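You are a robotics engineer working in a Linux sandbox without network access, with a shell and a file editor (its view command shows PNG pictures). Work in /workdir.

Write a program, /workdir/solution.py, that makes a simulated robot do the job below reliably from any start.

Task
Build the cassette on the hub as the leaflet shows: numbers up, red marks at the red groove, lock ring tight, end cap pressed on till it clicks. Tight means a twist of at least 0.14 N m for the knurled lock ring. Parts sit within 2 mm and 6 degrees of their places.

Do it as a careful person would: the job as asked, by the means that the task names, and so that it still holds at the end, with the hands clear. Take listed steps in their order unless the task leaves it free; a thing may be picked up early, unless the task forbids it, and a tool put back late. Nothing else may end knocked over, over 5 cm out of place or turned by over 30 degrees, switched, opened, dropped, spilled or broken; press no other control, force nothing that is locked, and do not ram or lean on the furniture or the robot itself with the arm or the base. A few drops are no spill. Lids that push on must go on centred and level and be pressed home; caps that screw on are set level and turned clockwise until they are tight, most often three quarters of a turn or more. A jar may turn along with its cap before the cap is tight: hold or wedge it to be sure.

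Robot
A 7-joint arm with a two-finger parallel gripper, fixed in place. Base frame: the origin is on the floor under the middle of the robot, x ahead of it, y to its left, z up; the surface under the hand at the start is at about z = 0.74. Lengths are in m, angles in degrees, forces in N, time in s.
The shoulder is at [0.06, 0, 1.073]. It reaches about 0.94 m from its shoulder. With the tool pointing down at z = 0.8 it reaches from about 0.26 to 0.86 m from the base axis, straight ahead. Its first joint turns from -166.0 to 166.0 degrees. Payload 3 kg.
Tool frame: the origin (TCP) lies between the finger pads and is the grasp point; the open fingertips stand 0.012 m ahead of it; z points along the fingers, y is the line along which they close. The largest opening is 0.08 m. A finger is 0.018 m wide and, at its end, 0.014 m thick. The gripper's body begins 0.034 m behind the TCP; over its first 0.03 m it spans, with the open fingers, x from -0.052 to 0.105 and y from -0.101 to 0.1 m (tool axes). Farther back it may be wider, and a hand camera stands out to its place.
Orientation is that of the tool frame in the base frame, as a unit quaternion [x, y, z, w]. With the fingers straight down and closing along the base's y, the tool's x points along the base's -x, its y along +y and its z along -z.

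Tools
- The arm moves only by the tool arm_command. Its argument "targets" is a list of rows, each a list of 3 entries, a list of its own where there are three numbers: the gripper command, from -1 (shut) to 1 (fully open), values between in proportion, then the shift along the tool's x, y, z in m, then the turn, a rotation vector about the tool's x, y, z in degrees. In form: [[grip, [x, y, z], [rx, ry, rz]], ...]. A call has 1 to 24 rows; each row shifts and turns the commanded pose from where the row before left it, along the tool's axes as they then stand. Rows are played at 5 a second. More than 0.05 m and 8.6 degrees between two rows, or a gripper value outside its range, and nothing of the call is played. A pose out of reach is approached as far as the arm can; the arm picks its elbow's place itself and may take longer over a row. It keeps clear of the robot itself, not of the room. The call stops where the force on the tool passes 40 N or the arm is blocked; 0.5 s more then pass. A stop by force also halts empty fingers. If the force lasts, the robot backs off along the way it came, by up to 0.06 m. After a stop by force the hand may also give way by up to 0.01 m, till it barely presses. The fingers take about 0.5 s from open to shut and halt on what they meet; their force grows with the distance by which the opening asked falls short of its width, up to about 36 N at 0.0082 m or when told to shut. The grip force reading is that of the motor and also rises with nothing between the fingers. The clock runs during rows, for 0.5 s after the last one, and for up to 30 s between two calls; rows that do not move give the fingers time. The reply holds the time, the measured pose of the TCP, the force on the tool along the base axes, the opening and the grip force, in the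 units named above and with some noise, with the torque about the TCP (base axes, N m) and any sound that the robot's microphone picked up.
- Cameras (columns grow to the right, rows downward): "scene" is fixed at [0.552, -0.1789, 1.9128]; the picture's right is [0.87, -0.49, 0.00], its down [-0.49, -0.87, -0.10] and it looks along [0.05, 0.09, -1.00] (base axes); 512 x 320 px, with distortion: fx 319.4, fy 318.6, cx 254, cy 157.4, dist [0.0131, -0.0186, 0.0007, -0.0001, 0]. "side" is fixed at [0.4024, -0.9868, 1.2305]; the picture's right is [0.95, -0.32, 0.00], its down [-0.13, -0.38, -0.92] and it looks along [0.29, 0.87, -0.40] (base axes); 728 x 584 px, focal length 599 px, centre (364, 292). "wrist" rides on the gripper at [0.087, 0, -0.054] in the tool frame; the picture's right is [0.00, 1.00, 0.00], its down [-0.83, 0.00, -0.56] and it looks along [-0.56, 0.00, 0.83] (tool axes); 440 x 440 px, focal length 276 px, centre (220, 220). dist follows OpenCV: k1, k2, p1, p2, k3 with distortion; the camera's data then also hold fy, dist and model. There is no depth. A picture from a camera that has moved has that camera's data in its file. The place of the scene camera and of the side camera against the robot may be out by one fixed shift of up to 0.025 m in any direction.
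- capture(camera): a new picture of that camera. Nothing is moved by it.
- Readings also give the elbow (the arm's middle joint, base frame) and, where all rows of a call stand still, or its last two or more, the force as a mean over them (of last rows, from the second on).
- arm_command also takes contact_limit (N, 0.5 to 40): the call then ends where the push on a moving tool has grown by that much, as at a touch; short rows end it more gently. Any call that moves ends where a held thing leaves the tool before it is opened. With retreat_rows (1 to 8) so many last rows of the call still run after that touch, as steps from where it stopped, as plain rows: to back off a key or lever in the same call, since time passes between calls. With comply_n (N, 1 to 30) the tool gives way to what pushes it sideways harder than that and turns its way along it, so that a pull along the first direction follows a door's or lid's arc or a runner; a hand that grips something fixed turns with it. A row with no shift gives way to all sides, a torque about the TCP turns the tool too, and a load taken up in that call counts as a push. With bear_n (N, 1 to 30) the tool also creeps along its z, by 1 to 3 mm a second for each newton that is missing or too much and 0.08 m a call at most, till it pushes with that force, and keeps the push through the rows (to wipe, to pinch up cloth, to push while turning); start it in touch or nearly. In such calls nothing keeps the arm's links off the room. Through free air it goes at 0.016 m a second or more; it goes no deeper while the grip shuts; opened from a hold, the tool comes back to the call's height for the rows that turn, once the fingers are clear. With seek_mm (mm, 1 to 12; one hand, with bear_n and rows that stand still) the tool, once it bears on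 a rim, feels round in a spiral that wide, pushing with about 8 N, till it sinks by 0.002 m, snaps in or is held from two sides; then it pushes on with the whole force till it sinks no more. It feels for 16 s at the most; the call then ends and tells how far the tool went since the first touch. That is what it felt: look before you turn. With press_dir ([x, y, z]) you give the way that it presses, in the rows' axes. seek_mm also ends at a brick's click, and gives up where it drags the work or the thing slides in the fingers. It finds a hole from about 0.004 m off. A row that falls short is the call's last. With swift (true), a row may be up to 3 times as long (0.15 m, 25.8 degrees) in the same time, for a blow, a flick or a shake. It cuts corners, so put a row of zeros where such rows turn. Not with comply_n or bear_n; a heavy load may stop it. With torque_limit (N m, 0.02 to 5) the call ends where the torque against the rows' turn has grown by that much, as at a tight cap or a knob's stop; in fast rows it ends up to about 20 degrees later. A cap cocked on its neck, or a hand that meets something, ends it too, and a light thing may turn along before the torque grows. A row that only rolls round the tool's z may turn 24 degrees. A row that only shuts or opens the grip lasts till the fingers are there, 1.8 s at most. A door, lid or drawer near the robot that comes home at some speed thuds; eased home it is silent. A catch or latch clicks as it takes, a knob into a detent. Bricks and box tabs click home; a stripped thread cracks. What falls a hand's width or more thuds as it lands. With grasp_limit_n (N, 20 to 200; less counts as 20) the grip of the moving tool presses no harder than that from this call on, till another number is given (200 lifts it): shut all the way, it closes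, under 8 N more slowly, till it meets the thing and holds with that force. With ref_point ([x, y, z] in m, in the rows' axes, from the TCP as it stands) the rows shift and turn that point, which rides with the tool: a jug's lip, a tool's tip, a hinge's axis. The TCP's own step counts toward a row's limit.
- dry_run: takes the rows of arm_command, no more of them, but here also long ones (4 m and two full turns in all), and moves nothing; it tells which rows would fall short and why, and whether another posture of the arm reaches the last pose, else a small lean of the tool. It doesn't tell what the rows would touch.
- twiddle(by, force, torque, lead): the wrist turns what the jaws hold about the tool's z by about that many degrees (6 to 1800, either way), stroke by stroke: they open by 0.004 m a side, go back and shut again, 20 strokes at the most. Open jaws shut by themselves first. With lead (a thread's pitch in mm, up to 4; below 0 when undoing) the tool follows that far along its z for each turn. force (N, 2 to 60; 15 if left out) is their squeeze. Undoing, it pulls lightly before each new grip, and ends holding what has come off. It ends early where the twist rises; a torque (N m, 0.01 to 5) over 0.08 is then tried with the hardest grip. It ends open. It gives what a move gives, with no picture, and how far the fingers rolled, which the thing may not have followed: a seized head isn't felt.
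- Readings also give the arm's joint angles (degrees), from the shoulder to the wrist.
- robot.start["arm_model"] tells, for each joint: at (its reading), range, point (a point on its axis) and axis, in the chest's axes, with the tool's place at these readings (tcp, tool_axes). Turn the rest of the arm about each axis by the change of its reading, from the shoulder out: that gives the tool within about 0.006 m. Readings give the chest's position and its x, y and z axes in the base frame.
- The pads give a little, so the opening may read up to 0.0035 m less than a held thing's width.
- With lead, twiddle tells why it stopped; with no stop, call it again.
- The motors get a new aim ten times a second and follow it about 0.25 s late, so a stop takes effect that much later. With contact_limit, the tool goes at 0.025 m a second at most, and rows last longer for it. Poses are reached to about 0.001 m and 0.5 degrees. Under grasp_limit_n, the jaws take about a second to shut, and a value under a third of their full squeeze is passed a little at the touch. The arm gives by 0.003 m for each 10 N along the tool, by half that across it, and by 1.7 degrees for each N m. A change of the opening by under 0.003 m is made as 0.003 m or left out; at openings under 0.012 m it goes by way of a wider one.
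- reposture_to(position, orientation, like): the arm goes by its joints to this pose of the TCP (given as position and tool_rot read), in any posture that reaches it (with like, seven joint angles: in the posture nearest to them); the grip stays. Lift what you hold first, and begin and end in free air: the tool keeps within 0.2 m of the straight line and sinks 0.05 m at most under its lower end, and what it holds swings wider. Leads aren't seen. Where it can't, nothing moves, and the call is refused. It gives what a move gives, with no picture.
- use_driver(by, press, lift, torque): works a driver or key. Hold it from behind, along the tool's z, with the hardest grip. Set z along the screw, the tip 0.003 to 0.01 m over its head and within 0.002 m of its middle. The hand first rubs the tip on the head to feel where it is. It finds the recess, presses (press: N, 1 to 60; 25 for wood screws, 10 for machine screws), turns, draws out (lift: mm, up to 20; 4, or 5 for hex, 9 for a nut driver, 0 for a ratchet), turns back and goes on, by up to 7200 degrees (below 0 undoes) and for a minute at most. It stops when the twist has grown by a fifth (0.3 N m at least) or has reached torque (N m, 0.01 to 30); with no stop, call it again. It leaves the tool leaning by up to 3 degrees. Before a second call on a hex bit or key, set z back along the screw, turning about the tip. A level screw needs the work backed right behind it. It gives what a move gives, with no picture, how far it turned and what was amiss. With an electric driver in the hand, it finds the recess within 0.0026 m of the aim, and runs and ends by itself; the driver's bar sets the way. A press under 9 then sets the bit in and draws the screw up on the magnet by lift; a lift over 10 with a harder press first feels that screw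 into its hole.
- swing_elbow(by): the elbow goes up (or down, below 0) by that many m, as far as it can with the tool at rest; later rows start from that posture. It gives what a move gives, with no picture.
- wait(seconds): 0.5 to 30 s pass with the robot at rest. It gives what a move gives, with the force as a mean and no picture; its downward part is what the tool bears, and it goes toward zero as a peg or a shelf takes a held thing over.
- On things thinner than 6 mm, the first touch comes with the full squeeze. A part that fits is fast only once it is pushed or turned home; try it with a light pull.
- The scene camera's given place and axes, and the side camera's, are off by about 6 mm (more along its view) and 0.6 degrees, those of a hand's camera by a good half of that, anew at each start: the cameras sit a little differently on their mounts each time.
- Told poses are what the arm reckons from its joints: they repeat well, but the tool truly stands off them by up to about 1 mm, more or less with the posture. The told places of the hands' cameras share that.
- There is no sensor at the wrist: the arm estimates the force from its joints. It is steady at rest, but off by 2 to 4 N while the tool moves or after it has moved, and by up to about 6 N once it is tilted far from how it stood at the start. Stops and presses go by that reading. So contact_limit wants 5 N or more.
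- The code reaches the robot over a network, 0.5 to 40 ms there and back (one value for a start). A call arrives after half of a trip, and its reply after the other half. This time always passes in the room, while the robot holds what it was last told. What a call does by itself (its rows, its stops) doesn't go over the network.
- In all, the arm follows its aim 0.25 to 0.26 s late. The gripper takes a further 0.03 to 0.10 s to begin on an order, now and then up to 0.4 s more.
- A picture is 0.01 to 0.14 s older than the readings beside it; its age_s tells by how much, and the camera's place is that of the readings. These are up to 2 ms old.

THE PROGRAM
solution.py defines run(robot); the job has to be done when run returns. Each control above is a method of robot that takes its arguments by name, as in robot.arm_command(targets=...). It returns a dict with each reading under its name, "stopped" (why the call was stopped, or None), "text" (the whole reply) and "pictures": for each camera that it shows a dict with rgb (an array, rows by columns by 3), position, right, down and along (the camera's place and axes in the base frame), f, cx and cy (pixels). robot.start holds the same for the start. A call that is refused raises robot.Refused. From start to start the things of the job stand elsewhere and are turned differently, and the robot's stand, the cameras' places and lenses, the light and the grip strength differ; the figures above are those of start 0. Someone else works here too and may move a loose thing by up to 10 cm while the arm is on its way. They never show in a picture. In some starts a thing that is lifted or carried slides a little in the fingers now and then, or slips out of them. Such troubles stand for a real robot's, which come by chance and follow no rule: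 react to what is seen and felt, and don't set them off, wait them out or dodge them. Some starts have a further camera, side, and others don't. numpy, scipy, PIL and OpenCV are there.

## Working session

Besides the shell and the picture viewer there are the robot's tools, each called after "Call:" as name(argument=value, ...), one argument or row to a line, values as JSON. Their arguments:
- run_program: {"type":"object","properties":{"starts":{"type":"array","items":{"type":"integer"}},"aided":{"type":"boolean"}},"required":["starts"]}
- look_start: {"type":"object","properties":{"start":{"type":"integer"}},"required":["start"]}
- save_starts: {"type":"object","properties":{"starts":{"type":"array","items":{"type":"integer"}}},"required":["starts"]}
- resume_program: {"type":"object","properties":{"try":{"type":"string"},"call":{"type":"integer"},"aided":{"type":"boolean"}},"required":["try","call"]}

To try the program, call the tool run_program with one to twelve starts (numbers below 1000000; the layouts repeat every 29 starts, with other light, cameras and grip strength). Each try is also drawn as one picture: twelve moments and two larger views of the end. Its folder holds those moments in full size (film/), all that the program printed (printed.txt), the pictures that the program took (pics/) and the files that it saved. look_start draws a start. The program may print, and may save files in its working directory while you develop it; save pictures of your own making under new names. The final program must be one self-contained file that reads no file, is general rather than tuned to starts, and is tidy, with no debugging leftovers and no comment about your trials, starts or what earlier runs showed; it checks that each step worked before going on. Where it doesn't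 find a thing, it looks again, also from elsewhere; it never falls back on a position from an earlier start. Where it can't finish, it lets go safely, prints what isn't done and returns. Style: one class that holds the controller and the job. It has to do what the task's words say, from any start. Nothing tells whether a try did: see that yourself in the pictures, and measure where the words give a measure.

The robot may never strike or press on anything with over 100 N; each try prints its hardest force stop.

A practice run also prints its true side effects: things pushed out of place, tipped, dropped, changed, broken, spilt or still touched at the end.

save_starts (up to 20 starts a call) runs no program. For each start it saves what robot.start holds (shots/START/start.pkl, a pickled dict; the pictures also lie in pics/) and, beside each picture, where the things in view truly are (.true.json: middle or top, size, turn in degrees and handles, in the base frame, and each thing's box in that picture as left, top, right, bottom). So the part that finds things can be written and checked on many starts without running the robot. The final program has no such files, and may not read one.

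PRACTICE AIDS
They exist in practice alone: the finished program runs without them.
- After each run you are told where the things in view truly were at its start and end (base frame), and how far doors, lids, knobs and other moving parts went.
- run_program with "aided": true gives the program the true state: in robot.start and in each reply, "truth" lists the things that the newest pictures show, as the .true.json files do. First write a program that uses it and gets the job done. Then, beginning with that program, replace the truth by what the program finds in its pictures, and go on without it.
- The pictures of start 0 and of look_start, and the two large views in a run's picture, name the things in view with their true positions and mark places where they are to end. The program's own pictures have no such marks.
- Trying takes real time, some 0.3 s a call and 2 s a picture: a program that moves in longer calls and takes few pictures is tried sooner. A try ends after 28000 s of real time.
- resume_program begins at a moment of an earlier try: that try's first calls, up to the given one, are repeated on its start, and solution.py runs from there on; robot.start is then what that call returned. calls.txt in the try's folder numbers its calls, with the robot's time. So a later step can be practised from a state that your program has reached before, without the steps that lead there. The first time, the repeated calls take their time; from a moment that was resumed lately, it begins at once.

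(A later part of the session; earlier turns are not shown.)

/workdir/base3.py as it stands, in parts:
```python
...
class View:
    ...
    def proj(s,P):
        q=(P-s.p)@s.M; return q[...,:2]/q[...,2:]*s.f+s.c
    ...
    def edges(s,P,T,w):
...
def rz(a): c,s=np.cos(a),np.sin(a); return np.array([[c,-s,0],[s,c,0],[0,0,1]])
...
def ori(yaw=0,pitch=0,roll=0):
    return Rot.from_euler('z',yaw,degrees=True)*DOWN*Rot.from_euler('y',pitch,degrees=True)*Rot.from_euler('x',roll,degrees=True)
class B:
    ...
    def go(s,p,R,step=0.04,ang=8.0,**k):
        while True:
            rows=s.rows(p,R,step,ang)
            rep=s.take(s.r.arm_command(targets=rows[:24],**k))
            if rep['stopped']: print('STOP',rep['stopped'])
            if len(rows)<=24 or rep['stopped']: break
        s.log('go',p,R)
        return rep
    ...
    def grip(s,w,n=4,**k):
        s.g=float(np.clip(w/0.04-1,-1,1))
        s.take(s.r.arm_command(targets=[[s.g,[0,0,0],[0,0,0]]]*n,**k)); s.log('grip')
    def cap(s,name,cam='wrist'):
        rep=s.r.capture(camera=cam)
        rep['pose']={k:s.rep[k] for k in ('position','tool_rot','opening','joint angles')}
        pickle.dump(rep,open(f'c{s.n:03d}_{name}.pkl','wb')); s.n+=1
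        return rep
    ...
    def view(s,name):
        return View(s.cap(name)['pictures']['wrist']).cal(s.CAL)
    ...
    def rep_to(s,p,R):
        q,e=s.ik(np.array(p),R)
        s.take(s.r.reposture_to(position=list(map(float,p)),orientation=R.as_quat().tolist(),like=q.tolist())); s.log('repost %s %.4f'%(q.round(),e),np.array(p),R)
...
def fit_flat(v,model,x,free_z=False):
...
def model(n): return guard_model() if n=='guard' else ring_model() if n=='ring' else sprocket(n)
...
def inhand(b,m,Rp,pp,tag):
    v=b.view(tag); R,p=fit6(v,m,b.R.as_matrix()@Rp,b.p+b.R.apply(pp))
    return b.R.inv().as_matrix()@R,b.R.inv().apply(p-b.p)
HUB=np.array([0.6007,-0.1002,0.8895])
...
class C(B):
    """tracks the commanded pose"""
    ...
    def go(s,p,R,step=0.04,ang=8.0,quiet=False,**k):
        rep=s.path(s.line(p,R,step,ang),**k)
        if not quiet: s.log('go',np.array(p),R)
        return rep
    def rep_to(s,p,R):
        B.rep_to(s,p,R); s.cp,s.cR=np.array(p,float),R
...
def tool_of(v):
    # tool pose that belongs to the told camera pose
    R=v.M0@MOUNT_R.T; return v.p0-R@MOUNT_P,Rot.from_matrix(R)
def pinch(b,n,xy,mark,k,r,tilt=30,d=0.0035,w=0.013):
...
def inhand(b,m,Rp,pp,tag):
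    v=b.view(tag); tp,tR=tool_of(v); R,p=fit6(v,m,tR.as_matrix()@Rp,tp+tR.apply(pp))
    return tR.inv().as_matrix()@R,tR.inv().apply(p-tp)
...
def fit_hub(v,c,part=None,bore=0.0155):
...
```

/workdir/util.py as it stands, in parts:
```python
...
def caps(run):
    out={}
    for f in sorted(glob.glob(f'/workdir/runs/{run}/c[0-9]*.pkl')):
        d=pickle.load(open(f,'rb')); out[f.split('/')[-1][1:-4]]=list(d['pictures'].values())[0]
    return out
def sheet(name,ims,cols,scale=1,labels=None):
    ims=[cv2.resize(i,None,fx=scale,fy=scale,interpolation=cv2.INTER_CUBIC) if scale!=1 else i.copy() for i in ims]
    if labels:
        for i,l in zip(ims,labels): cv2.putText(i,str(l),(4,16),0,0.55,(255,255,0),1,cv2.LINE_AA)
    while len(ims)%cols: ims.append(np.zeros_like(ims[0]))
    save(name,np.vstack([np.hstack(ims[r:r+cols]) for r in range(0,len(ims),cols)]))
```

```bash
cd /workdir && ls && cat base3.py && cat util.py
```

```text
ba0.py
ba1.py
ba2.py
base.py
base2.py
base3.py
cal0.npy
cal0_0.npy
cal0_1.npy
ev1.py
fit0.py
hub0.py
hub1.py
pics
runs
shots
solution.py
start0
tmp
util.py
import numpy as np, pickle, cv2
from scipy.optimize import least_squares
from scipy.spatial.transform import Rotation as Rot
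MOUNT_P=np.array([0.0866,0,-0.0542]); MOUNT_R=np.array([[0,1,0],[-0.8268,0,-0.5624],[-0.5624,0,0.8268]]).T
class View:
    def __init__(s,c,pose=None):
        s.rgb=c['rgb']; M=np.array([c['right'],c['down'],c['along']]).T
        u,_,v=np.linalg.svd(M); s.M0=u@v; s.p0=np.array(c['position']); s.f=c['f']; s.c=np.array([c['cx'],c['cy']])
        if pose is not None: s.p1=np.array(pose['position'])+s.M0@MOUNT_R.T@MOUNT_P
        s.img=cv2.GaussianBlur(np.sqrt(s.rgb.astype(np.float32)),(0,0),0.7)
        s.cal(np.zeros(6))
    def cal(s,x,mix=0):
        p0=s.p0 if mix==0 else s.p0+mix*(s.p1-s.p0)
        s.p=p0+s.M0@x[:3]; s.M=s.M0@Rot.from_rotvec(x[3:6]).as_matrix(); return s
    def proj(s,P):
        q=(P-s.p)@s.M; return q[...,:2]/q[...,2:]*s.f+s.c
    def sample(s,uv):
        sh=uv.shape[:-1]; uv=uv.reshape(-1,sh[-1],2).astype(np.float32)
        return cv2.remap(s.img,uv[...,0],uv[...,1],cv2.INTER_CUBIC,borderMode=cv2.BORDER_REPLICATE).reshape(*sh,3)
    def edges(s,P,T,w):
        uv=s.proj(P); t=s.proj(P+T*1e-4)-uv; t/=np.linalg.norm(t,axis=1,keepdims=True)+1e-12; n=np.stack([t[:,1],-t[:,0]],1)
        d=np.arange(-w-1,w+1.01,0.5)
        pr=s.sample(uv[:,None]+n[:,None]*d[None,:,None])
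        g=np.linalg.norm(pr[:,2:]-pr[:,:-2],axis=2); d=d[1:-1]
        pk=(g[:,1:-1]>=g[:,2:])&(g[:,1:-1]>g[:,:-2])
        sc=g[:,1:-1]*pk*np.exp(-0.5*(d[1:-1]/w)**2); k=sc.argmax(1)+1; i=np.arange(len(k))
        a,b,c=g[i,k-1],g[i,k],g[i,k+1]
        off=d[k]+0.25*(a-c)/np.minimum(a-2*b+c,-1e-6)
        ok=(sc.max(1)>0.3)&(uv.min(1)>4)&(uv.max(1)<435)&~((uv[:,1]>300)&(abs(uv[:,0]-215)>95))
        return uv+n*np.where(ok,off,0)[:,None],n,ok*np.minimum(b/1.0,1)
def circle(r,z,n=60):
    a=np.linspace(0,2*np.pi,n,endpoint=False); return np.stack([r*np.cos(a),r*np.sin(a),0*a+z],1),np.stack([-np.sin(a),np.cos(a),0*a],1)
def rz(a): c,s=np.cos(a),np.sin(a); return np.array([[c,-s,0],[s,c,0],[0,0,1]])
def sprocket(N,tip=2.1,h=5.6,w1=1.85,w2=3.35,win=9.7,hub=21.9,sp=3.8):
    pr=6.35/np.sin(np.pi/N); R=pr+tip; P=[];T=[]
    for i in range(N):
        M=rz(np.pi/2+2*np.pi*i/N)
        p=[[R,0,0],[R-1,w1,0],[R-1,-w1,0],[R-4,w2,0],[R-4,-w2,0]]; t=[[0,1,0],[-.91,.41,0],[.91,.41,0],[-.9,.44,0],[.9,.44,0]]
        P+=list(np.array(p)@M.T);T+=list(np.array(t)@M.T)
        M=rz(np.pi/2+2*np.pi*(i+.5)/N); P.append(M@[R-h,0,0]);T.append(M@[0,1,0])
    W=pr-win
    if N>=18:
        for i in range(6):
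            M=rz(np.pi*i/3)
            for r in np.linspace(23.5,W-2,int((W-22)/4)+1):
                for sg in (1,-1): P.append(M@[r,sg*sp,0]);T.append(M@[-sg,0,0])
            for r,aa in ((hub,[22,30,38]),(W,np.linspace(14,46,6))):
                for a in aa:
                    Q=M@rz(np.radians(a)); P.append(Q@[r,0,0]);T.append(Q@[0,1,0])
    return np.array(P)*1e-3,np.array(T,float)
DOWN=Rot.from_quat([0,1,0,0])
def ori(yaw=0,pitch=0,roll=0):
    return Rot.from_euler('z',yaw,degrees=True)*DOWN*Rot.from_euler('y',pitch,degrees=True)*Rot.from_euler('x',roll,degrees=True)
class B:
    def __init__(s,robot):
        s.r=robot; s.take(robot.start); s.g=1.0; s.n=0
    def take(s,rep):
        s.rep=rep; s.p=np.array(rep['position']); s.R=Rot.from_quat(rep['tool_rot']); return rep
    def rows(s,p,R,step=0.04,ang=8.0,g=None):
        g=s.g if g is None else g
        d=np.array(p)-s.p; rv=(s.R.inv()*R).as_rotvec(degrees=True)
        n=int(max(1,np.ceil(np.linalg.norm(d)/step),np.ceil(np.linalg.norm(rv)/ang)))
        out=[];Rc=s.R
        for i in range(n):
            out.append([g,Rc.inv().apply(d/n).tolist(),(rv/n).tolist()]); Rc=Rc*Rot.from_rotvec(rv/n,degrees=True)
        return out
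    def go(s,p,R,step=0.04,ang=8.0,**k):
        while True:
            rows=s.rows(p,R,step,ang)
            rep=s.take(s.r.arm_command(targets=rows[:24],**k))
            if rep['stopped']: print('STOP',rep['stopped'])
            if len(rows)<=24 or rep['stopped']: break
        s.log('go',p,R)
        return rep
    def log(s,tag,p=None,R=None):
        r=s.rep
        e='' if p is None else 'err %s %.2f'%(np.round((s.p-p)*1000,1),np.degrees((s.R.inv()*R).magnitude()))
        print(tag,'t',r['clock'],r['position'],e,'F',r['ft_force'],'T',r['ft_torque'],'op',r['opening'],r['finger_force'],r['joint angles'])
    def grip(s,w,n=4,**k):
        s.g=float(np.clip(w/0.04-1,-1,1))
        s.take(s.r.arm_command(targets=[[s.g,[0,0,0],[0,0,0]]]*n,**k)); s.log('grip')
    def cap(s,name,cam='wrist'):
        rep=s.r.capture(camera=cam)
        rep['pose']={k:s.rep[k] for k in ('position','tool_rot','opening','joint angles')}
        pickle.dump(rep,open(f'c{s.n:03d}_{name}.pkl','wb')); s.n+=1
        return rep
    def look(s,target,yaw,pitch,dist):
        R=ori(yaw,pitch)
        cam=np.array(target)-R.apply([-0.5624,0,0.8268])*dist
        return s.go(cam-R.apply([0.087,0,-0.054]),R)
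    CAL=np.array([0.00215,-0.0026,0.0008,*np.radians([-0.46,0.2,-0.1])])
    def view(s,name):
        return View(s.cap(name)['pictures']['wrist']).cal(s.CAL)
    def fk(s,q):
        m=s.model; R=np.eye(3); t=np.zeros(3); ax=[];pt=[]
        for a,p,q0,qi in zip(np.array(m['axis']),np.array(m['point']),m['at'],q):
            a=a/np.linalg.norm(a); ax.append(R@a); pt.append(R@p+t)
            Q=Rot.from_rotvec(a*np.radians(qi-q0)).as_matrix(); t=t+R@(p-Q@p); R=R@Q
        P=R@np.array(m['tcp'])+t; ax=np.array(ax)
        return P+[0,0,1.073],R@np.array(m['tool_axes']).T,np.vstack([np.cross(ax,P-np.array(pt)).T,ax.T])
    def ik(s,p,R):
        az=np.degrees(np.arctan2(p[1],p[0]-0.06)); x=R.apply([-1,0,0]); yaw=(np.degrees(np.arctan2(x[1],x[0]))-az+135)%360-135
        q=np.array([az,25,0,105,0,50,-yaw])
        for i in range(60):
            P,M,J=s.fk(q); e=np.r_[p-P,Rot.from_matrix(R.as_matrix()@M.T).as_rotvec()]
            J[:,2]=0; dq=np.degrees(J.T@np.linalg.solve(J@J.T+1e-4*np.eye(6),e)); q=q+dq*min(1,15/abs(dq).max())
        return q,np.linalg.norm(e)
    def rep_to(s,p,R):
        q,e=s.ik(np.array(p),R)
        s.take(s.r.reposture_to(position=list(map(float,p)),orientation=R.as_quat().tolist(),like=q.tolist())); s.log('repost %s %.4f'%(q.round(),e),np.array(p),R)
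    def move(s,p,R,step=0.04,**k):
        # from the commanded pose
        p=np.array(p,float)
        return s.go(p,R,step,**k)
    def fine(s,p,R,n=2):
        for i in range(n): s.go(np.array(p),R)
def fit_flat(v,model,x,free_z=False):
    P,T=model; x=np.array(x,float)
    def pts(x): M=rz(x[3]); return P@M.T+x[:3],T@M.T
    best=None
    for a in np.arange(-3,3.1,1.):
        for b in np.arange(-3,3.1,1.):
            y=x+[a*1e-3,b*1e-3,0,0]; sc=v.edges(*pts(y),1.5)[2].sum()
            if best is None or sc>best[0]: best=sc,y
    x=best[1]; z0=x[2]
    for w in (3,2,1.5):
        e=v.edges(*pts(x),w)
        x=least_squares(lambda x:np.r_[((v.proj(pts(x)[0])-e[0])*e[1]).sum(1)*e[2],(x[2]-z0)*(300 if free_z else 1e5)],x,loss='cauchy',f_scale=0.4,x_scale=[1e-3,1e-3,1e-3,0.02]).x
    print('fit',x[:3].round(4),np.degrees(x[3]).round(1),round(e[2].mean(),2))
    return x
def guard_model():
    P,T=circle(0.0705,0,48); P=list(P*1e3);T=list(T)
    for i in range(6):
        M=rz(np.pi*i/3)
        for r in np.linspace(30,49,5):
            for sg in (1,-1): P.append(M@[r,sg*6.2,0]);T.append(M@[-sg,0,0])
        for r,aa in ((28.3,[22,30,38]),(51.3,np.linspace(14,46,6))):
            for a in aa:
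                Q=M@rz(np.radians(a)); P.append(Q@[r,0,0]);T.append(Q@[0,1,0])
    return np.array(P)*1e-3,np.array(T,float)
def ring_model():
    a=circle(0.0215,0,48);b=circle(0.0178,0,48); return np.vstack([a[0],b[0]]),np.vstack([a[1],b[1]])
def model(n): return guard_model() if n=='guard' else ring_model() if n=='ring' else sprocket(n)
def fit6(v,model,R,p):
    P,T=model
    def pts(x): M=R@Rot.from_rotvec(x[3:]).as_matrix(); return P@M.T+p+x[:3],T@M.T
    x=np.zeros(6); best=None
    for a in np.radians(np.arange(-12,12.1,1.5)):
        y=np.r_[0,0,0,0,0,0]*1.; sc=v.edges(*pts(y),1.5)[2].sum()
        if best is None or sc>best[0]: best=sc,y
    for w in (5,4,3,2,1.5):
        e=v.edges(*pts(x),w)
        x=least_squares(lambda x:np.r_[((v.proj(pts(x)[0])-e[0])*e[1]).sum(1)*e[2],x[:3]*100,x[3:]*5],x,loss='cauchy',f_scale=0.4,x_scale=[1e-3]*3+[0.02]*3).x
    print('in hand shift',(x[:3]*1e3).round(2),'turn',np.degrees(R@x[3:]).round(2),round(e[2].mean(),2))
    return R@Rot.from_rotvec(x[3:]).as_matrix(),p+x[:3]
def pick(b,n,xy,yaw,off,tyaw,pitch,w,dz):
    # off: TCP in the part's frame; tyaw: tool yaw relative to the mark
    m=model(n); yaw=np.radians(yaw); R=ori(np.degrees(yaw)+tyaw,pitch)
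    p=np.r_[xy,0.766]+rz(yaw)@[*off,dz]
    b.go([p[0],p[1],0.97],b.R) ; b.go([p[0],p[1],0.97],R); b.grip(w,1); b.go(p+[0,0,0.025],R)
    x=fit_flat(b.view('hover%s'%n),m,[*xy,0.766,yaw])
    if n=='ring': x[3]=yaw
    R=ori(np.degrees(x[3])+tyaw,pitch); p=x[:3]+rz(x[3])@[*off,dz]
    b.go(p+[0,0,0.012],R); b.go(p,R,contact_limit=6)
    b.grip(0,3,grasp_limit_n=200); b.view('closed%s'%n)
    Rp=b.R.inv().as_matrix()@rz(x[3]); pp=b.R.inv().apply(x[:3]-b.p)
    b.go(p+[0,0,0.02],R,step=0.005); b.go([p[0],p[1],0.87],R,step=0.02)
    return m,Rp,pp
def inhand(b,m,Rp,pp,tag):
    v=b.view(tag); R,p=fit6(v,m,b.R.as_matrix()@Rp,b.p+b.R.apply(pp))
    return b.R.inv().as_matrix()@R,b.R.inv().apply(p-b.p)
HUB=np.array([0.6007,-0.1002,0.8895])
def place(b,m,Rp,pp,w,tag,yaw=180,depth=0.008,err=(0,0,0)):
    R=Rot.from_matrix(rz(np.radians(yaw+err[2]))@Rp.T); p=HUB-R.apply(pp)+[err[0],err[1],0]
    b.go([b.p[0],b.p[1],0.97],b.R); b.go([p[0],p[1],0.97],R,step=0.03)
    Rp,pp=inhand(b,m,Rp,pp,'above'+tag)
    R=Rot.from_matrix(rz(np.radians(yaw+err[2]))@Rp.T); p=HUB-R.apply(pp)+[err[0],err[1],0]
    b.go(p+[0,0,0.006],R,step=0.02); b.go(p+[0,0,0.005],R); b.view('low'+tag)
    b.go(p-[0,0,depth],R,step=0.002,contact_limit=5); print('part z',(b.p+b.R.apply(pp)).round(4)); b.view('in'+tag)
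    b.grip(w,3); print(b.rep['text'].split('\n')[-3:]); b.view('rel'+tag)
    b.go([p[0],p[1],0.94],R,step=0.02); b.view('after'+tag); b.cap('after'+tag,'side')
    print([(t['name'],t['centre'],t['yaw'],t['tilt'],t['foot_top_z']) for t in b.rep['truth'] if t['centre'][2]>0.8])
class C(B):
    """tracks the commanded pose"""
    def __init__(s,robot):
        B.__init__(s,robot); s.cp=s.p.copy(); s.cR=s.R; s.model=robot.start.get('arm_model')
    def path(s,poses,**k):
        rows=[];p,R=s.cp,s.cR
        for q,Q in poses:
            d=R.inv().apply(q-p).round(4); rv=(R.inv()*Q).as_rotvec(degrees=True).round(1)
            rows.append([s.g,d.tolist(),rv.tolist()]); p,R=p+R.apply(d),R*Rot.from_rotvec(rv,degrees=True)
        for i in range(0,len(rows),24):
            rep=s.take(s.r.arm_command(targets=rows[i:i+24],**k))
            if rep['stopped']:
                print('STOP',rep['stopped']); s.cp,s.cR=s.p.copy(),s.R; return rep
        s.cp,s.cR=np.array(p),R
        if 'bear_n' in k or 'comply_n' in k: s.cp,s.cR=s.p.copy(),s.R
        return rep
    def line(s,p,R,step=0.04,ang=8.0,p0=None,R0=None):
        p0=s.cp if p0 is None else p0; R0=s.cR if R0 is None else R0
        d=np.array(p)-p0; rv=(R0.inv()*R).as_rotvec()
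        n=int(max(1,np.ceil(np.linalg.norm(d)/step),np.ceil(np.degrees(np.linalg.norm(rv))/ang)))
        return [(p0+d*i/n,R0*Rot.from_rotvec(rv*i/n)) for i in range(1,n+1)]
    def go(s,p,R,step=0.04,ang=8.0,quiet=False,**k):
        rep=s.path(s.line(p,R,step,ang),**k)
        if not quiet: s.log('go',np.array(p),R)
        return rep
    def rep_to(s,p,R):
        B.rep_to(s,p,R); s.cp,s.cR=np.array(p,float),R
    def err(s):
        return np.r_[(s.p-s.cp)*1e3,(s.R*s.cR.inv()).as_rotvec(degrees=True)].round(2)
def tool_of(v):
    # tool pose that belongs to the told camera pose
    R=v.M0@MOUNT_R.T; return v.p0-R@MOUNT_P,Rot.from_matrix(R)
def pinch(b,n,xy,mark,k,r,tilt=30,d=0.0035,w=0.013):
    m=model(n); t=np.radians(tilt)
    def pose(x):
        a=x[3]+np.radians(60*k); R=ori(np.degrees(a),tilt)
        return x[:3]+rz(a)@[r,0,-d]-R.apply([-0.009,0,0.012]),R
    x=np.r_[xy,0.766,np.radians(mark)]; p,R=pose(x)
    b.go([b.cp[0],b.cp[1],0.97],b.cR); b.rep_to(np.r_[p[:2],0.95],R); b.grip(w,1); b.go(p+[0,0,0.02],R)
    x=fit_flat(b.view('hover%s'%n),m,x,True); p,R=pose(x)
    b.go(p+[0,0,0.007],R); b.go(p,R,step=0.002,contact_limit=5); b.view('down%s'%n)
    b.grip(0,3); v=b.view('closed%s'%n); tp,tR=tool_of(v)
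    Rp=tR.inv().as_matrix()@rz(x[3]); pp=tR.inv().apply(x[:3]-tp)
    b.go(p+[0,0,0.008],R,step=0.002); b.go([p[0],p[1],0.97],R,step=0.02)
    return m,Rp,pp
def inhand(b,m,Rp,pp,tag):
    v=b.view(tag); tp,tR=tool_of(v); R,p=fit6(v,m,tR.as_matrix()@Rp,tp+tR.apply(pp))
    return tR.inv().as_matrix()@R,tR.inv().apply(p-tp)
HD=np.array([14.65,16.15,9.05,2.2,6.05,14.8,7.3,13.1])
def hub_pts(v,c,part=None,n=48,bore=0.0155):
    ri,ro,rs,zs,rt,zt,ra,zc=HD*1e-3
    P=[];T=[];K=[]
    az=np.arctan2(v.p[1]-c[1],v.p[0]-c[0])
    for k,(r,z,m) in enumerate([(ri,0,n),(ro,0,n),(rs,zs,n*2//3),(rt,zt,n//2),(ra,zc,n//2)]):
        p,t=circle(r,z,m); P.append(p@rz(az).T);T.append(t@rz(az).T);K+=[k]*m
    D=np.hypot(*(v.p-c)[:2])
    if D>0.02:
        for sg in (1,-1):
            a=az+sg*np.arccos(0.007/D)
            for z in np.linspace(0.005,0.0125,5): P.append([[ra*np.cos(a),ra*np.sin(a),z]]);T.append([[0,0,1.]]);K.append(5)
    P=np.vstack(P);T=np.vstack(T);K=np.array(K); E=v.p-c
    vis=np.ones(len(P),bool)
    for r,z in [(0.009,0.0025)]+[(0.007,z) for z in np.linspace(0.0026,0.0145,8)]:
        q=P+(E-P)*((z-P[:,2])/(E[2]-P[:,2]))[:,None]
        vis&=~((P[:,2]<z-5e-4)&(np.hypot(q[:,0],q[:,1])<r+7e-4)&(K<3))
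    q=P+(E-P)*((0.0148-P[:,2])/(E[2]-P[:,2]))[:,None]; vis&=~((K==4)&(np.hypot(q[:,0],q[:,1])<0.0067))
    if part is not None:
        for z in (part[2]-c[2],part[2]-c[2]-0.002):
            q=P+(E-P)*((z-P[:,2])/(E[2]-P[:,2]))[:,None]+c-part
            vis&=~((P[:,2]<z+1e-3)&(np.hypot(q[:,0],q[:,1])>bore))
    return P[vis],T[vis]
def fit_hub(v,c,part=None,bore=0.0155):
    P,T=hub_pts(v,c,part,bore=bore)
    _,a,b=max((v.edges(P+c+[a*3e-4,b*3e-4,0],T,1.)[2].sum(),a,b) for a in range(-6,7) for b in range(-6,7))
    x=c+[a*3e-4,b*3e-4,0]
    for w in (1.5,1,1):
        P,T=hub_pts(v,x,part,bore=bore); e=v.edges(P+x,T,w)
        x=least_squares(lambda x:np.r_[((v.proj(P+x)-e[0])*e[1]).sum(1)*e[2],(x[2]-c[2])*2000],x,loss='cauchy',f_scale=0.3,x_scale=1e-3).x
    return x,e[2].mean()
import pickle, json, numpy as np, cv2
def load(s): return pickle.load(open(f'/workdir/shots/{s}/start.pkl','rb'))
def save(name,rgb,scale=1,interp=cv2.INTER_CUBIC):
    if scale!=1: rgb=cv2.resize(rgb,None,fx=scale,fy=scale,interpolation=interp)
    cv2.imwrite(f'/workdir/tmp/{name}.png',rgb[...,::-1] if rgb.ndim==3 else rgb)
np.set_printoptions(precision=4,suppress=True,linewidth=200)
def ray(c,uv):
    uv=np.atleast_2d(np.array(uv,float))
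    K=np.array([[c['f'],0,c['cx']],[0,c.get('fy',c['f']),c['cy']],[0,0,1]])
    n=cv2.undistortPoints(uv[:,None],K,np.array(c.get('dist',np.zeros(5)),float))[:,0]
    d=n[:,:1]*c['right']+n[:,1:]*c['down']+c['along']
    return d/np.linalg.norm(d,axis=1,keepdims=True)
def tri(obs):
    A=np.zeros((3,3));b=np.zeros(3)
    for c,uv in obs:
        d=ray(c,uv)[0];M=np.eye(3)-np.outer(d,d);A+=M;b+=M@c['position']
    return np.linalg.solve(A,b)
def onz(c,uv,z):
    d=ray(c,uv); return c['position']+d*((z-c['position'][2])/d[:,2])[:,None]
def proj(c,P):
    P=np.asarray(P,float)-c['position']
    x=P@c['right'];y=P@c['down'];z=P@c['along']
    x=x/z;y=y/z
    if 'dist' in c:
        k1,k2,p1,p2,k3=c['dist'];r=x*x+y*y;q=1+k1*r+k2*r*r+k3*r**3
        x,y=x*q+2*p1*x*y+p2*(r+2*x*x),y*q+p1*(r+2*y*y)+2*p2*x*y
    return np.stack([c['f']*x+c['cx'],c.get('fy',c['f'])*y+c['cy']],-1)
def ortho(c,xy,z,half,res):
    n=int(round(2*half/res)); g=(np.arange(n)-(n-1)/2)*res
    X,Y=np.meshgrid(g,-g)
    uv=proj(c,np.stack([X+xy[0],Y+xy[1],np.full_like(X,z)],-1)).astype(np.float32)
    return cv2.remap(c['rgb'],uv[...,0],uv[...,1],cv2.INTER_CUBIC)
import glob
def caps(run):
    out={}
    for f in sorted(glob.glob(f'/workdir/runs/{run}/c[0-9]*.pkl')):
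        d=pickle.load(open(f,'rb')); out[f.split('/')[-1][1:-4]]=list(d['pictures'].values())[0]
    return out
def sheet(name,ims,cols,scale=1,labels=None):
    ims=[cv2.resize(i,None,fx=scale,fy=scale,interpolation=cv2.INTER_CUBIC) if scale!=1 else i.copy() for i in ims]
    if labels:
        for i,l in zip(ims,labels): cv2.putText(i,str(l),(4,16),0,0.55,(255,255,0),1,cv2.LINE_AA)
    while len(ims)%cols: ims.append(np.zeros_like(ims[0]))
    save(name,np.vstack([np.hstack(ims[r:r+cols]) for r in range(0,len(ims),cols)]))
```

```bash
cd /workdir && ls runs runs/011_start0 && sed -n '/^def run/,$p' solution.py
```

```text
runs:
003_start0
004_start0
005_start0
006_start0
007_start0
008_start0
009_start0
010_start0
011_start0
011_start1
011_start10
011_start11
011_start2
011_start3
011_start4
011_start5
011_start6
011_start7
011_start8
011_start9

runs/011_start0:
c000_survey.pkl
c001_survey.pkl
c002_survey.pkl
calls.txt
film
film.png
pics
printed.txt
solution.py
def run(robot):
    b=C(robot)
    for az in (28,-8,-42):
        t=rz(np.radians(az))@[0.57,0,0]+[0.06,0,0.76]
        R=ori(az,18); cam=t-R.apply([-0.5624,0,0.8268])*0.42
        b.rep_to(cam-R.apply(MOUNT_P),R); b.cap('survey')
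```

```bash
cd /workdir && cat > sv.py <<'E'
from util import *
ims=[];lab=[]
for s in (0,1,2,3):
    c=caps(f'011_start{s}')
    for k,v in c.items(): ims.append(v['rgb']);lab.append(f'{s} {k}')
sheet('sv',ims,3,1,lab)
E
python sv.py
```

```text
(no output)
```

View /workdir/tmp/sv.png

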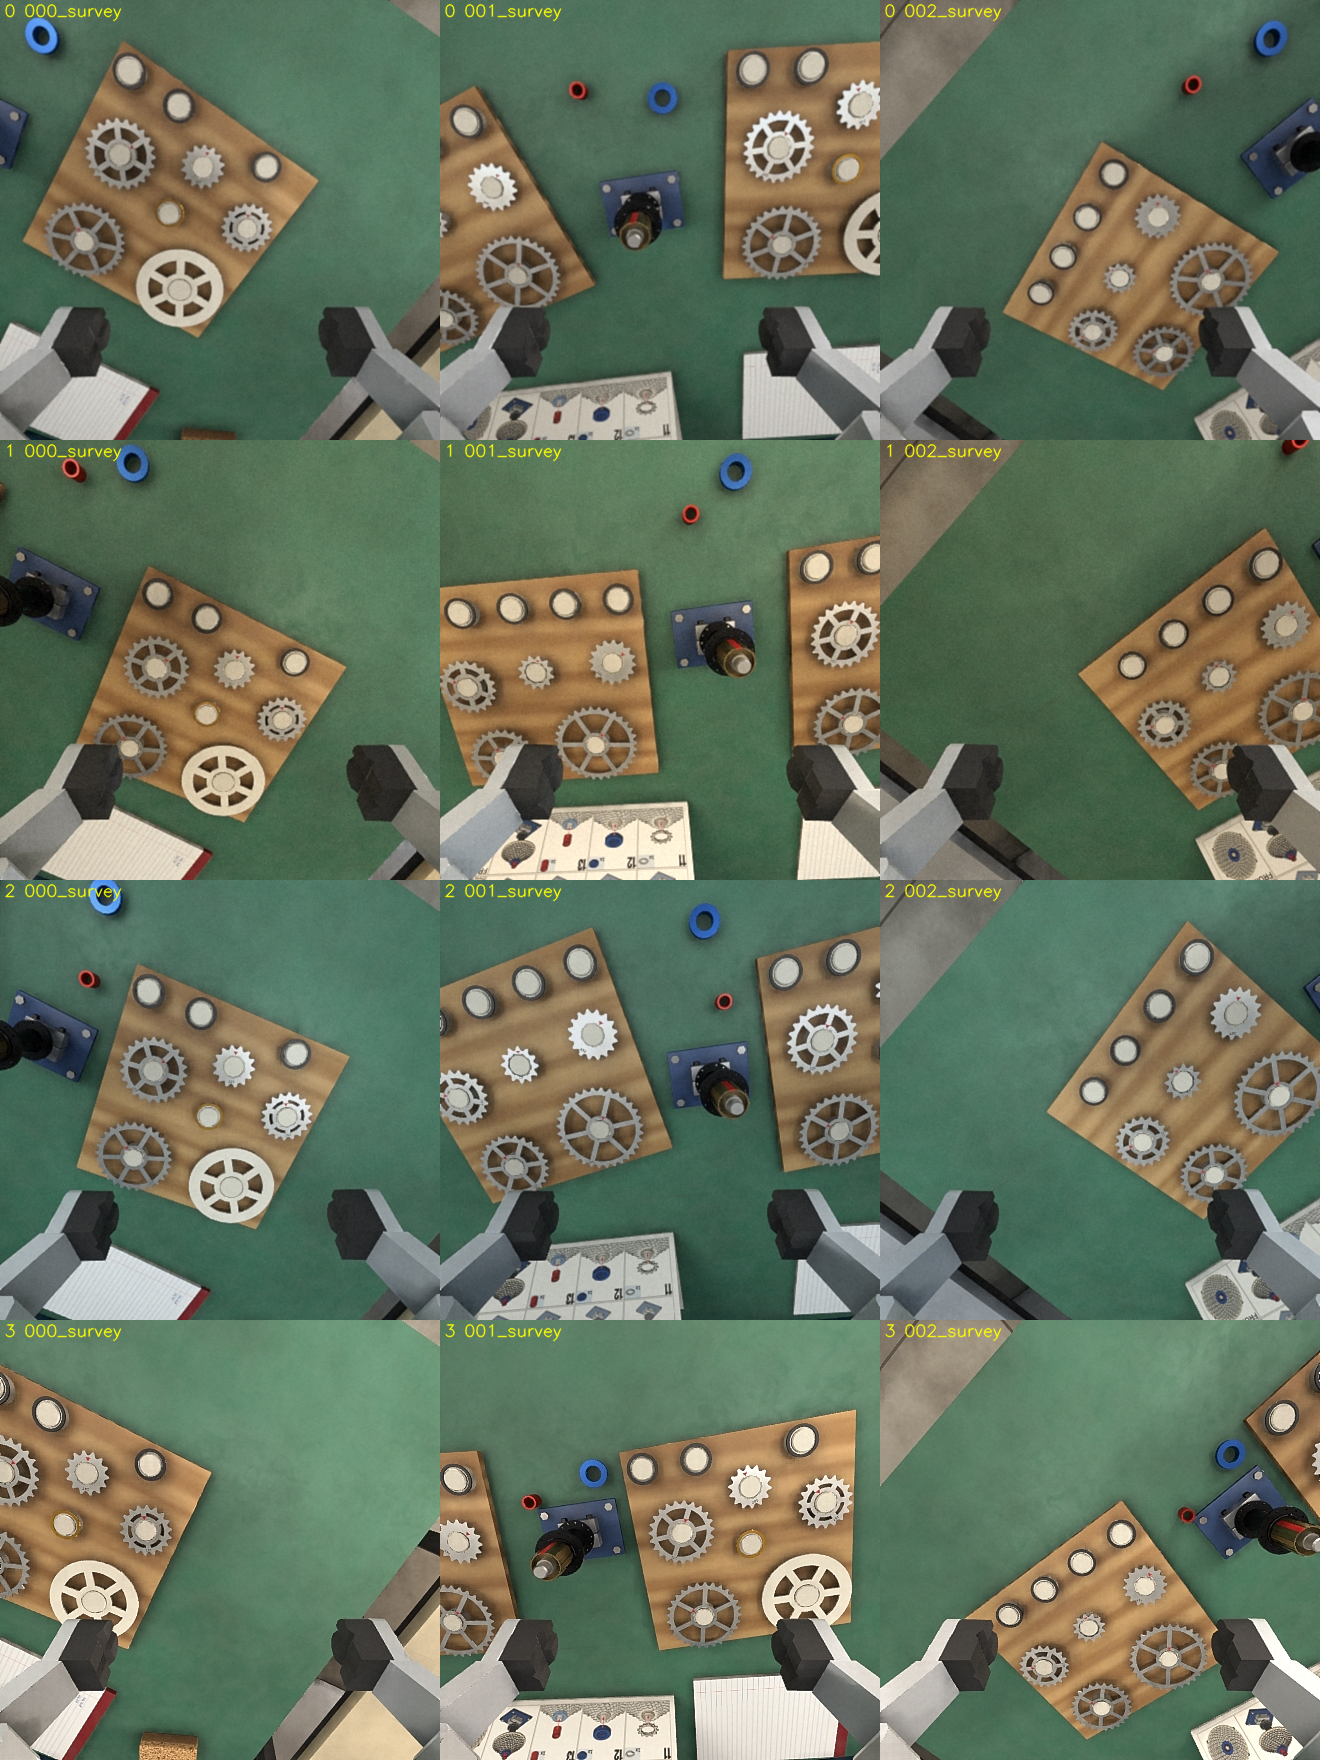

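```bash
cd /workdir && cp base3.py base4.py && cat >> base4.py <<'E'
import builtins
VERB=[False]
def quiet_log(s,tag,p=None,R=None): pass
B.log=quiet_log
def yaw_of(R): return np.degrees(np.arctan2(R[1,0],R[0,0]))
def tilt_of(R): return np.degrees(R[:2,2]).round(1)
def measure(b,m,Rp,pp,tag,bore=0.0155):
    v=b.view(tag); tp,tR=tool_of(v)
    R,p=fit6q(v,m,tR.as_matrix()@Rp,tp+tR.apply(pp))
    c,q=fit_hub(v,HUB,p,bore)
    print(' ',tag,'off',((p-c)*1e3).round(2),'yaw %.1f'%(yaw_of(R)%360),'tilt',tilt_of(R),'hub',((c-HUB)*1e3).round(1)[:2],'q %.2f'%q,'F',b.rep['ft_force'],'op',b.rep['opening'])
    return R,p,c,tR.inv().as_matrix()@R,tR.inv().apply(p-tp)
def fit6q(v,model,R,p):
    P,T=model
    def pts(x): M=R@Rot.from_rotvec(x[3:]).as_matrix(); return P@M.T+p+x[:3],T@M.T
    x=np.zeros(6)
    for w in (5,4,3,2,1.5):
        e=v.edges(*pts(x),w)
        x=least_squares(lambda x:np.r_[((v.proj(pts(x)[0])-e[0])*e[1]).sum(1)*e[2],x[:3]*100,x[3:]*5],x,loss='cauchy',f_scale=0.4,x_scale=[1e-3]*3+[0.02]*3).x
    return R@Rot.from_rotvec(x[3:]).as_matrix(),p+x[:3]
def seat(b,m,Rp,pp,yaw,w,tag,tol=0.00025,depth=0.0025,bore=0.0155):
    Rw=rz(np.radians(yaw)); R=Rot.from_matrix(Rw@Rp.T); p=HUB-R.apply(pp)
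    b.rep_to(np.r_[p[:2],0.96],R)
    Rp,pp=inhand(b,m,Rp,pp,'above'+tag); R=Rot.from_matrix(Rw@Rp.T); p=HUB-R.apply(pp)
    b.go(p+[0,0,0.022],R,step=0.02); b.go(p+[0,0,0.0035],R,step=0.005)
    for i in range(8):
        M,q,c,Rp,pp=measure(b,m,Rp,pp,'low'+tag,bore)
        dR=Rot.from_matrix(Rw@M.T); off=q-c
        if np.hypot(*off[:2])>tol or np.degrees(dR.magnitude())>1.2:
            if np.degrees(dR.magnitude())<0.6: dR=Rot.identity()
            b.go(b.cp+(c+[0,0,0.003]-q)+(dR.apply(b.p-q)-(b.p-q)),dR*b.cR); continue
        b.go(b.cp-[0,0,off[2]+0.0005],b.cR,step=0.001)
        M,q,c,Rp2,pp2=measure(b,m,Rp,pp,'in'+tag,bore)
        if q[2]-c[2]<0.0008: break
        b.go(b.cp+[0,0,0.0035],b.cR,step=0.002)
    b.go(b.cp-[0,0,q[2]-c[2]+depth],b.cR,step=0.001); measure(b,m,Rp,pp,'deep'+tag,bore)
    b.grip(w,3); print('  sound',[l for l in b.rep['text'].split('\n') if 'ound' in l or 'hear' in l]); b.view('rel'+tag)
    b.go(b.cp+[0,0,0.03],b.cR,step=0.01); b.view('after'+tag); b.cap('after'+tag,'side')
    print('  ',[(t['name'],t['centre'],t['yaw'],t['tilt']) for t in b.rep.get('truth',[]) if t['centre'][2]>0.8][-2:])
def across(b,n,xy,mark,da,tilt,rc,d,w):
    m=model(n)
    def pose(x):
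        a=x[3]+np.radians(da); R=ori(np.degrees(a),tilt)
        return x[:3]+rz(a)@[rc,0,-d]-R.apply([-0.009,0,0.012]),R
    x=np.r_[xy,0.766,np.radians(mark)]; p,R=pose(x)
    b.go([b.cp[0],b.cp[1],0.97],b.cR); b.rep_to(np.r_[p[:2],0.95],R); b.grip(w,1); b.go(p+[0,0,0.02],R)
    y=fit_flat(b.view('hover%s'%n),m,x,True)
    if n=='ring': y[3]=x[3]
    x=y; p,R=pose(x)
    b.go(p+[0,0,d+0.004],R); b.go(p,R,step=0.002,contact_limit=5); b.view('down%s'%n)
    b.grip(0,3); print('  op',b.rep['opening']); v=b.view('closed%s'%n); tp,tR=tool_of(v)
    Rp=tR.inv().as_matrix()@rz(x[3]); pp=tR.inv().apply(x[:3]-tp)
    b.go(p+[0,0,0.008],R,step=0.002); b.go([p[0],p[1],0.97],R,step=0.02); print('  op',b.rep['opening'])
    return m,Rp,pp
SP=[(0.439,0.071),(0.446,0.146),(0.459,0.29),(0.447,-0.317),(0.469,-0.389),(0.491,-0.461),(0.513,-0.532)]
E
cat base4.py > solution.py; cat >> solution.py <<'E'
def run(robot):
    b=C(robot)
    m,Rp,pp=pinch(b,'guard',(0.693,0.269),-95,2,0.036,w=0.019); print('op',b.rep['opening'])
    seat(b,m,Rp,pp,-120,0.019,'guard',tol=0.0007,bore=0.017)
    m,Rp,pp=across(b,'ring',(0.586,0.198),0,0,30,0.0035,0.006,0.052)
    seat(b,m,Rp,pp,0,0.05,'shim',tol=0.0007,bore=0.017)
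    m,Rp,pp=pinch(b,32,(0.681,-0.313),162,3,0.0295); print('op',b.rep['opening'])
    seat(b,m,Rp,pp,180,0.013,'32')
    m,Rp,pp=across(b,'ring',SP[0],0,0,30,0.0035,0.006,0.052)
    seat(b,m,Rp,pp,0,0.05,'sp',tol=0.0007,bore=0.017)
    m,Rp,pp=pinch(b,29,(0.688,0.104),225,3,0.0295); print('op',b.rep['opening'])
    seat(b,m,Rp,pp,180,0.013,'29')
E
```

```text
(no output)
```

Call:
run_program(
  starts=[0],
  aided=true,
)

```text
start 0: the program crashed; ended at 2 s after 2 calls; force stops 0; side effects: none; picture: runs/012_start0/film.png
truly, at the start (base frame, m): spoke guard middle [0.693, 0.269, 0.765], turned -95.0 degrees; gold shim middle [0.586, 0.198, 0.765], turned -95.0 degrees; thirty-two tooth sprocket middle [0.681, -0.313, 0.765], turned -108.0 degrees; black spacer middle [0.439, 0.071, 0.765], turned -95.0 degrees; twenty-nine tooth sprocket middle [0.688, 0.104, 0.765], turned -45.0 degrees; black spacer middle [0.446, 0.146, 0.765], turned -95.0 degrees; twenty-six tooth sprocket middle [0.741, -0.457, 0.765], turned -53.0 degrees; black spacer middle [0.447, -0.317, 0.765], turned -73.0 degrees; twenty-three tooth sprocket middle [0.542, 0.102, 0.765], turned -120.0 degrees; black spacer middle [0.469, -0.389, 0.765], turned -73.0 degrees; twenty tooth sprocket middle [0.624, -0.519, 0.765], turned -13.0 degrees; black spacer middle [0.491, -0.461, 0.765], turned -73.0 degrees; eighteen tooth sprocket middle [0.552, 0.312, 0.765], turned -65.0 degrees; black spacer middle [0.513, -0.532, 0.765], turned -73.0 degrees; sixteen tooth sprocket middle [0.538, -0.309, 0.765], turned -128.0 degrees; black spacer middle [0.459, 0.29, 0.765], turned -95.0 degrees
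truly, at the end (base frame, m): spoke guard middle [0.693, 0.269, 0.765], turned -95.0 degrees; gold shim middle [0.586, 0.198, 0.765], turned -95.0 degrees; thirty-two tooth sprocket middle [0.681, -0.313, 0.765], turned -108.0 degrees; black spacer middle [0.439, 0.071, 0.765], turned -95.0 degrees; twenty-nine tooth sprocket middle [0.688, 0.104, 0.765], turned -45.0 degrees; black spacer middle [0.446, 0.146, 0.765], turned -95.0 degrees; twenty-six tooth sprocket middle [0.741, -0.457, 0.765], turned -53.0 degrees; black spacer middle [0.447, -0.317, 0.765], turned -73.0 degrees; twenty-three tooth sprocket middle [0.542, 0.102, 0.765], turned -120.0 degrees; black spacer middle [0.469, -0.389, 0.765], turned -73.0 degrees; twenty tooth sprocket middle [0.624, -0.519, 0.765], turned -13.0 degrees; black spacer middle [0.491, -0.461, 0.765], turned -73.0 degrees; eighteen tooth sprocket middle [0.552, 0.312, 0.765], turned -65.0 degrees; black spacer middle [0.513, -0.532, 0.765], turned -73.0 degrees; sixteen tooth sprocket middle [0.538, -0.309, 0.765], turned -128.0 degrees; black spacer middle [0.459, 0.29, 0.765], turned -95.0 degrees
Traceback (most recent call last):
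  File "solution.py", line 319, in run
    m,Rp,pp=pinch(b,'guard',(0.693,0.269),-95,2,0.036,w=0.019); print('op',b.rep['opening'])
            ~~~~~^^^^^^^^^^^^^^^^^^^^^^^^^^^^^^^^^^^^^^^^^^^^^
  File "solution.py", line 221, in pinch
    b.go([b.cp[0],b.cp[1],0.97],b.cR); b.rep_to(np.r_[p[:2],0.95],R); b.grip(w,1); b.go(p+[0,0,0.02],R)
                                       ~~~~~~~~^^^^^^^^^^^^^^^^^^^^^
  File "solution.py", line 209, in rep_to
    B.rep_to(s,p,R); s.cp,s.cR=np.array(p,float),R
    ~~~~~~~~^^^^^^^
  File "solution.py", line 110, in rep_to
    s.take(s.r.reposture_to(position=list(map(float,p)),orientation=R.as_quat().tolist(),like=q.tolist())); s.log('repost %s %.4f'%(q.round(),e),np.array(p),R)
           ~~~~~~~~~~~~~~~~^^^^^^^^^^^^^^^^^^^^^^^^^^^^^^^^^^^^^^^^^^^^^^^^^^^^^^^^^^^^^^^^^^^^^^^^^^^^^^
Refused: it found no way there; nothing moved
```

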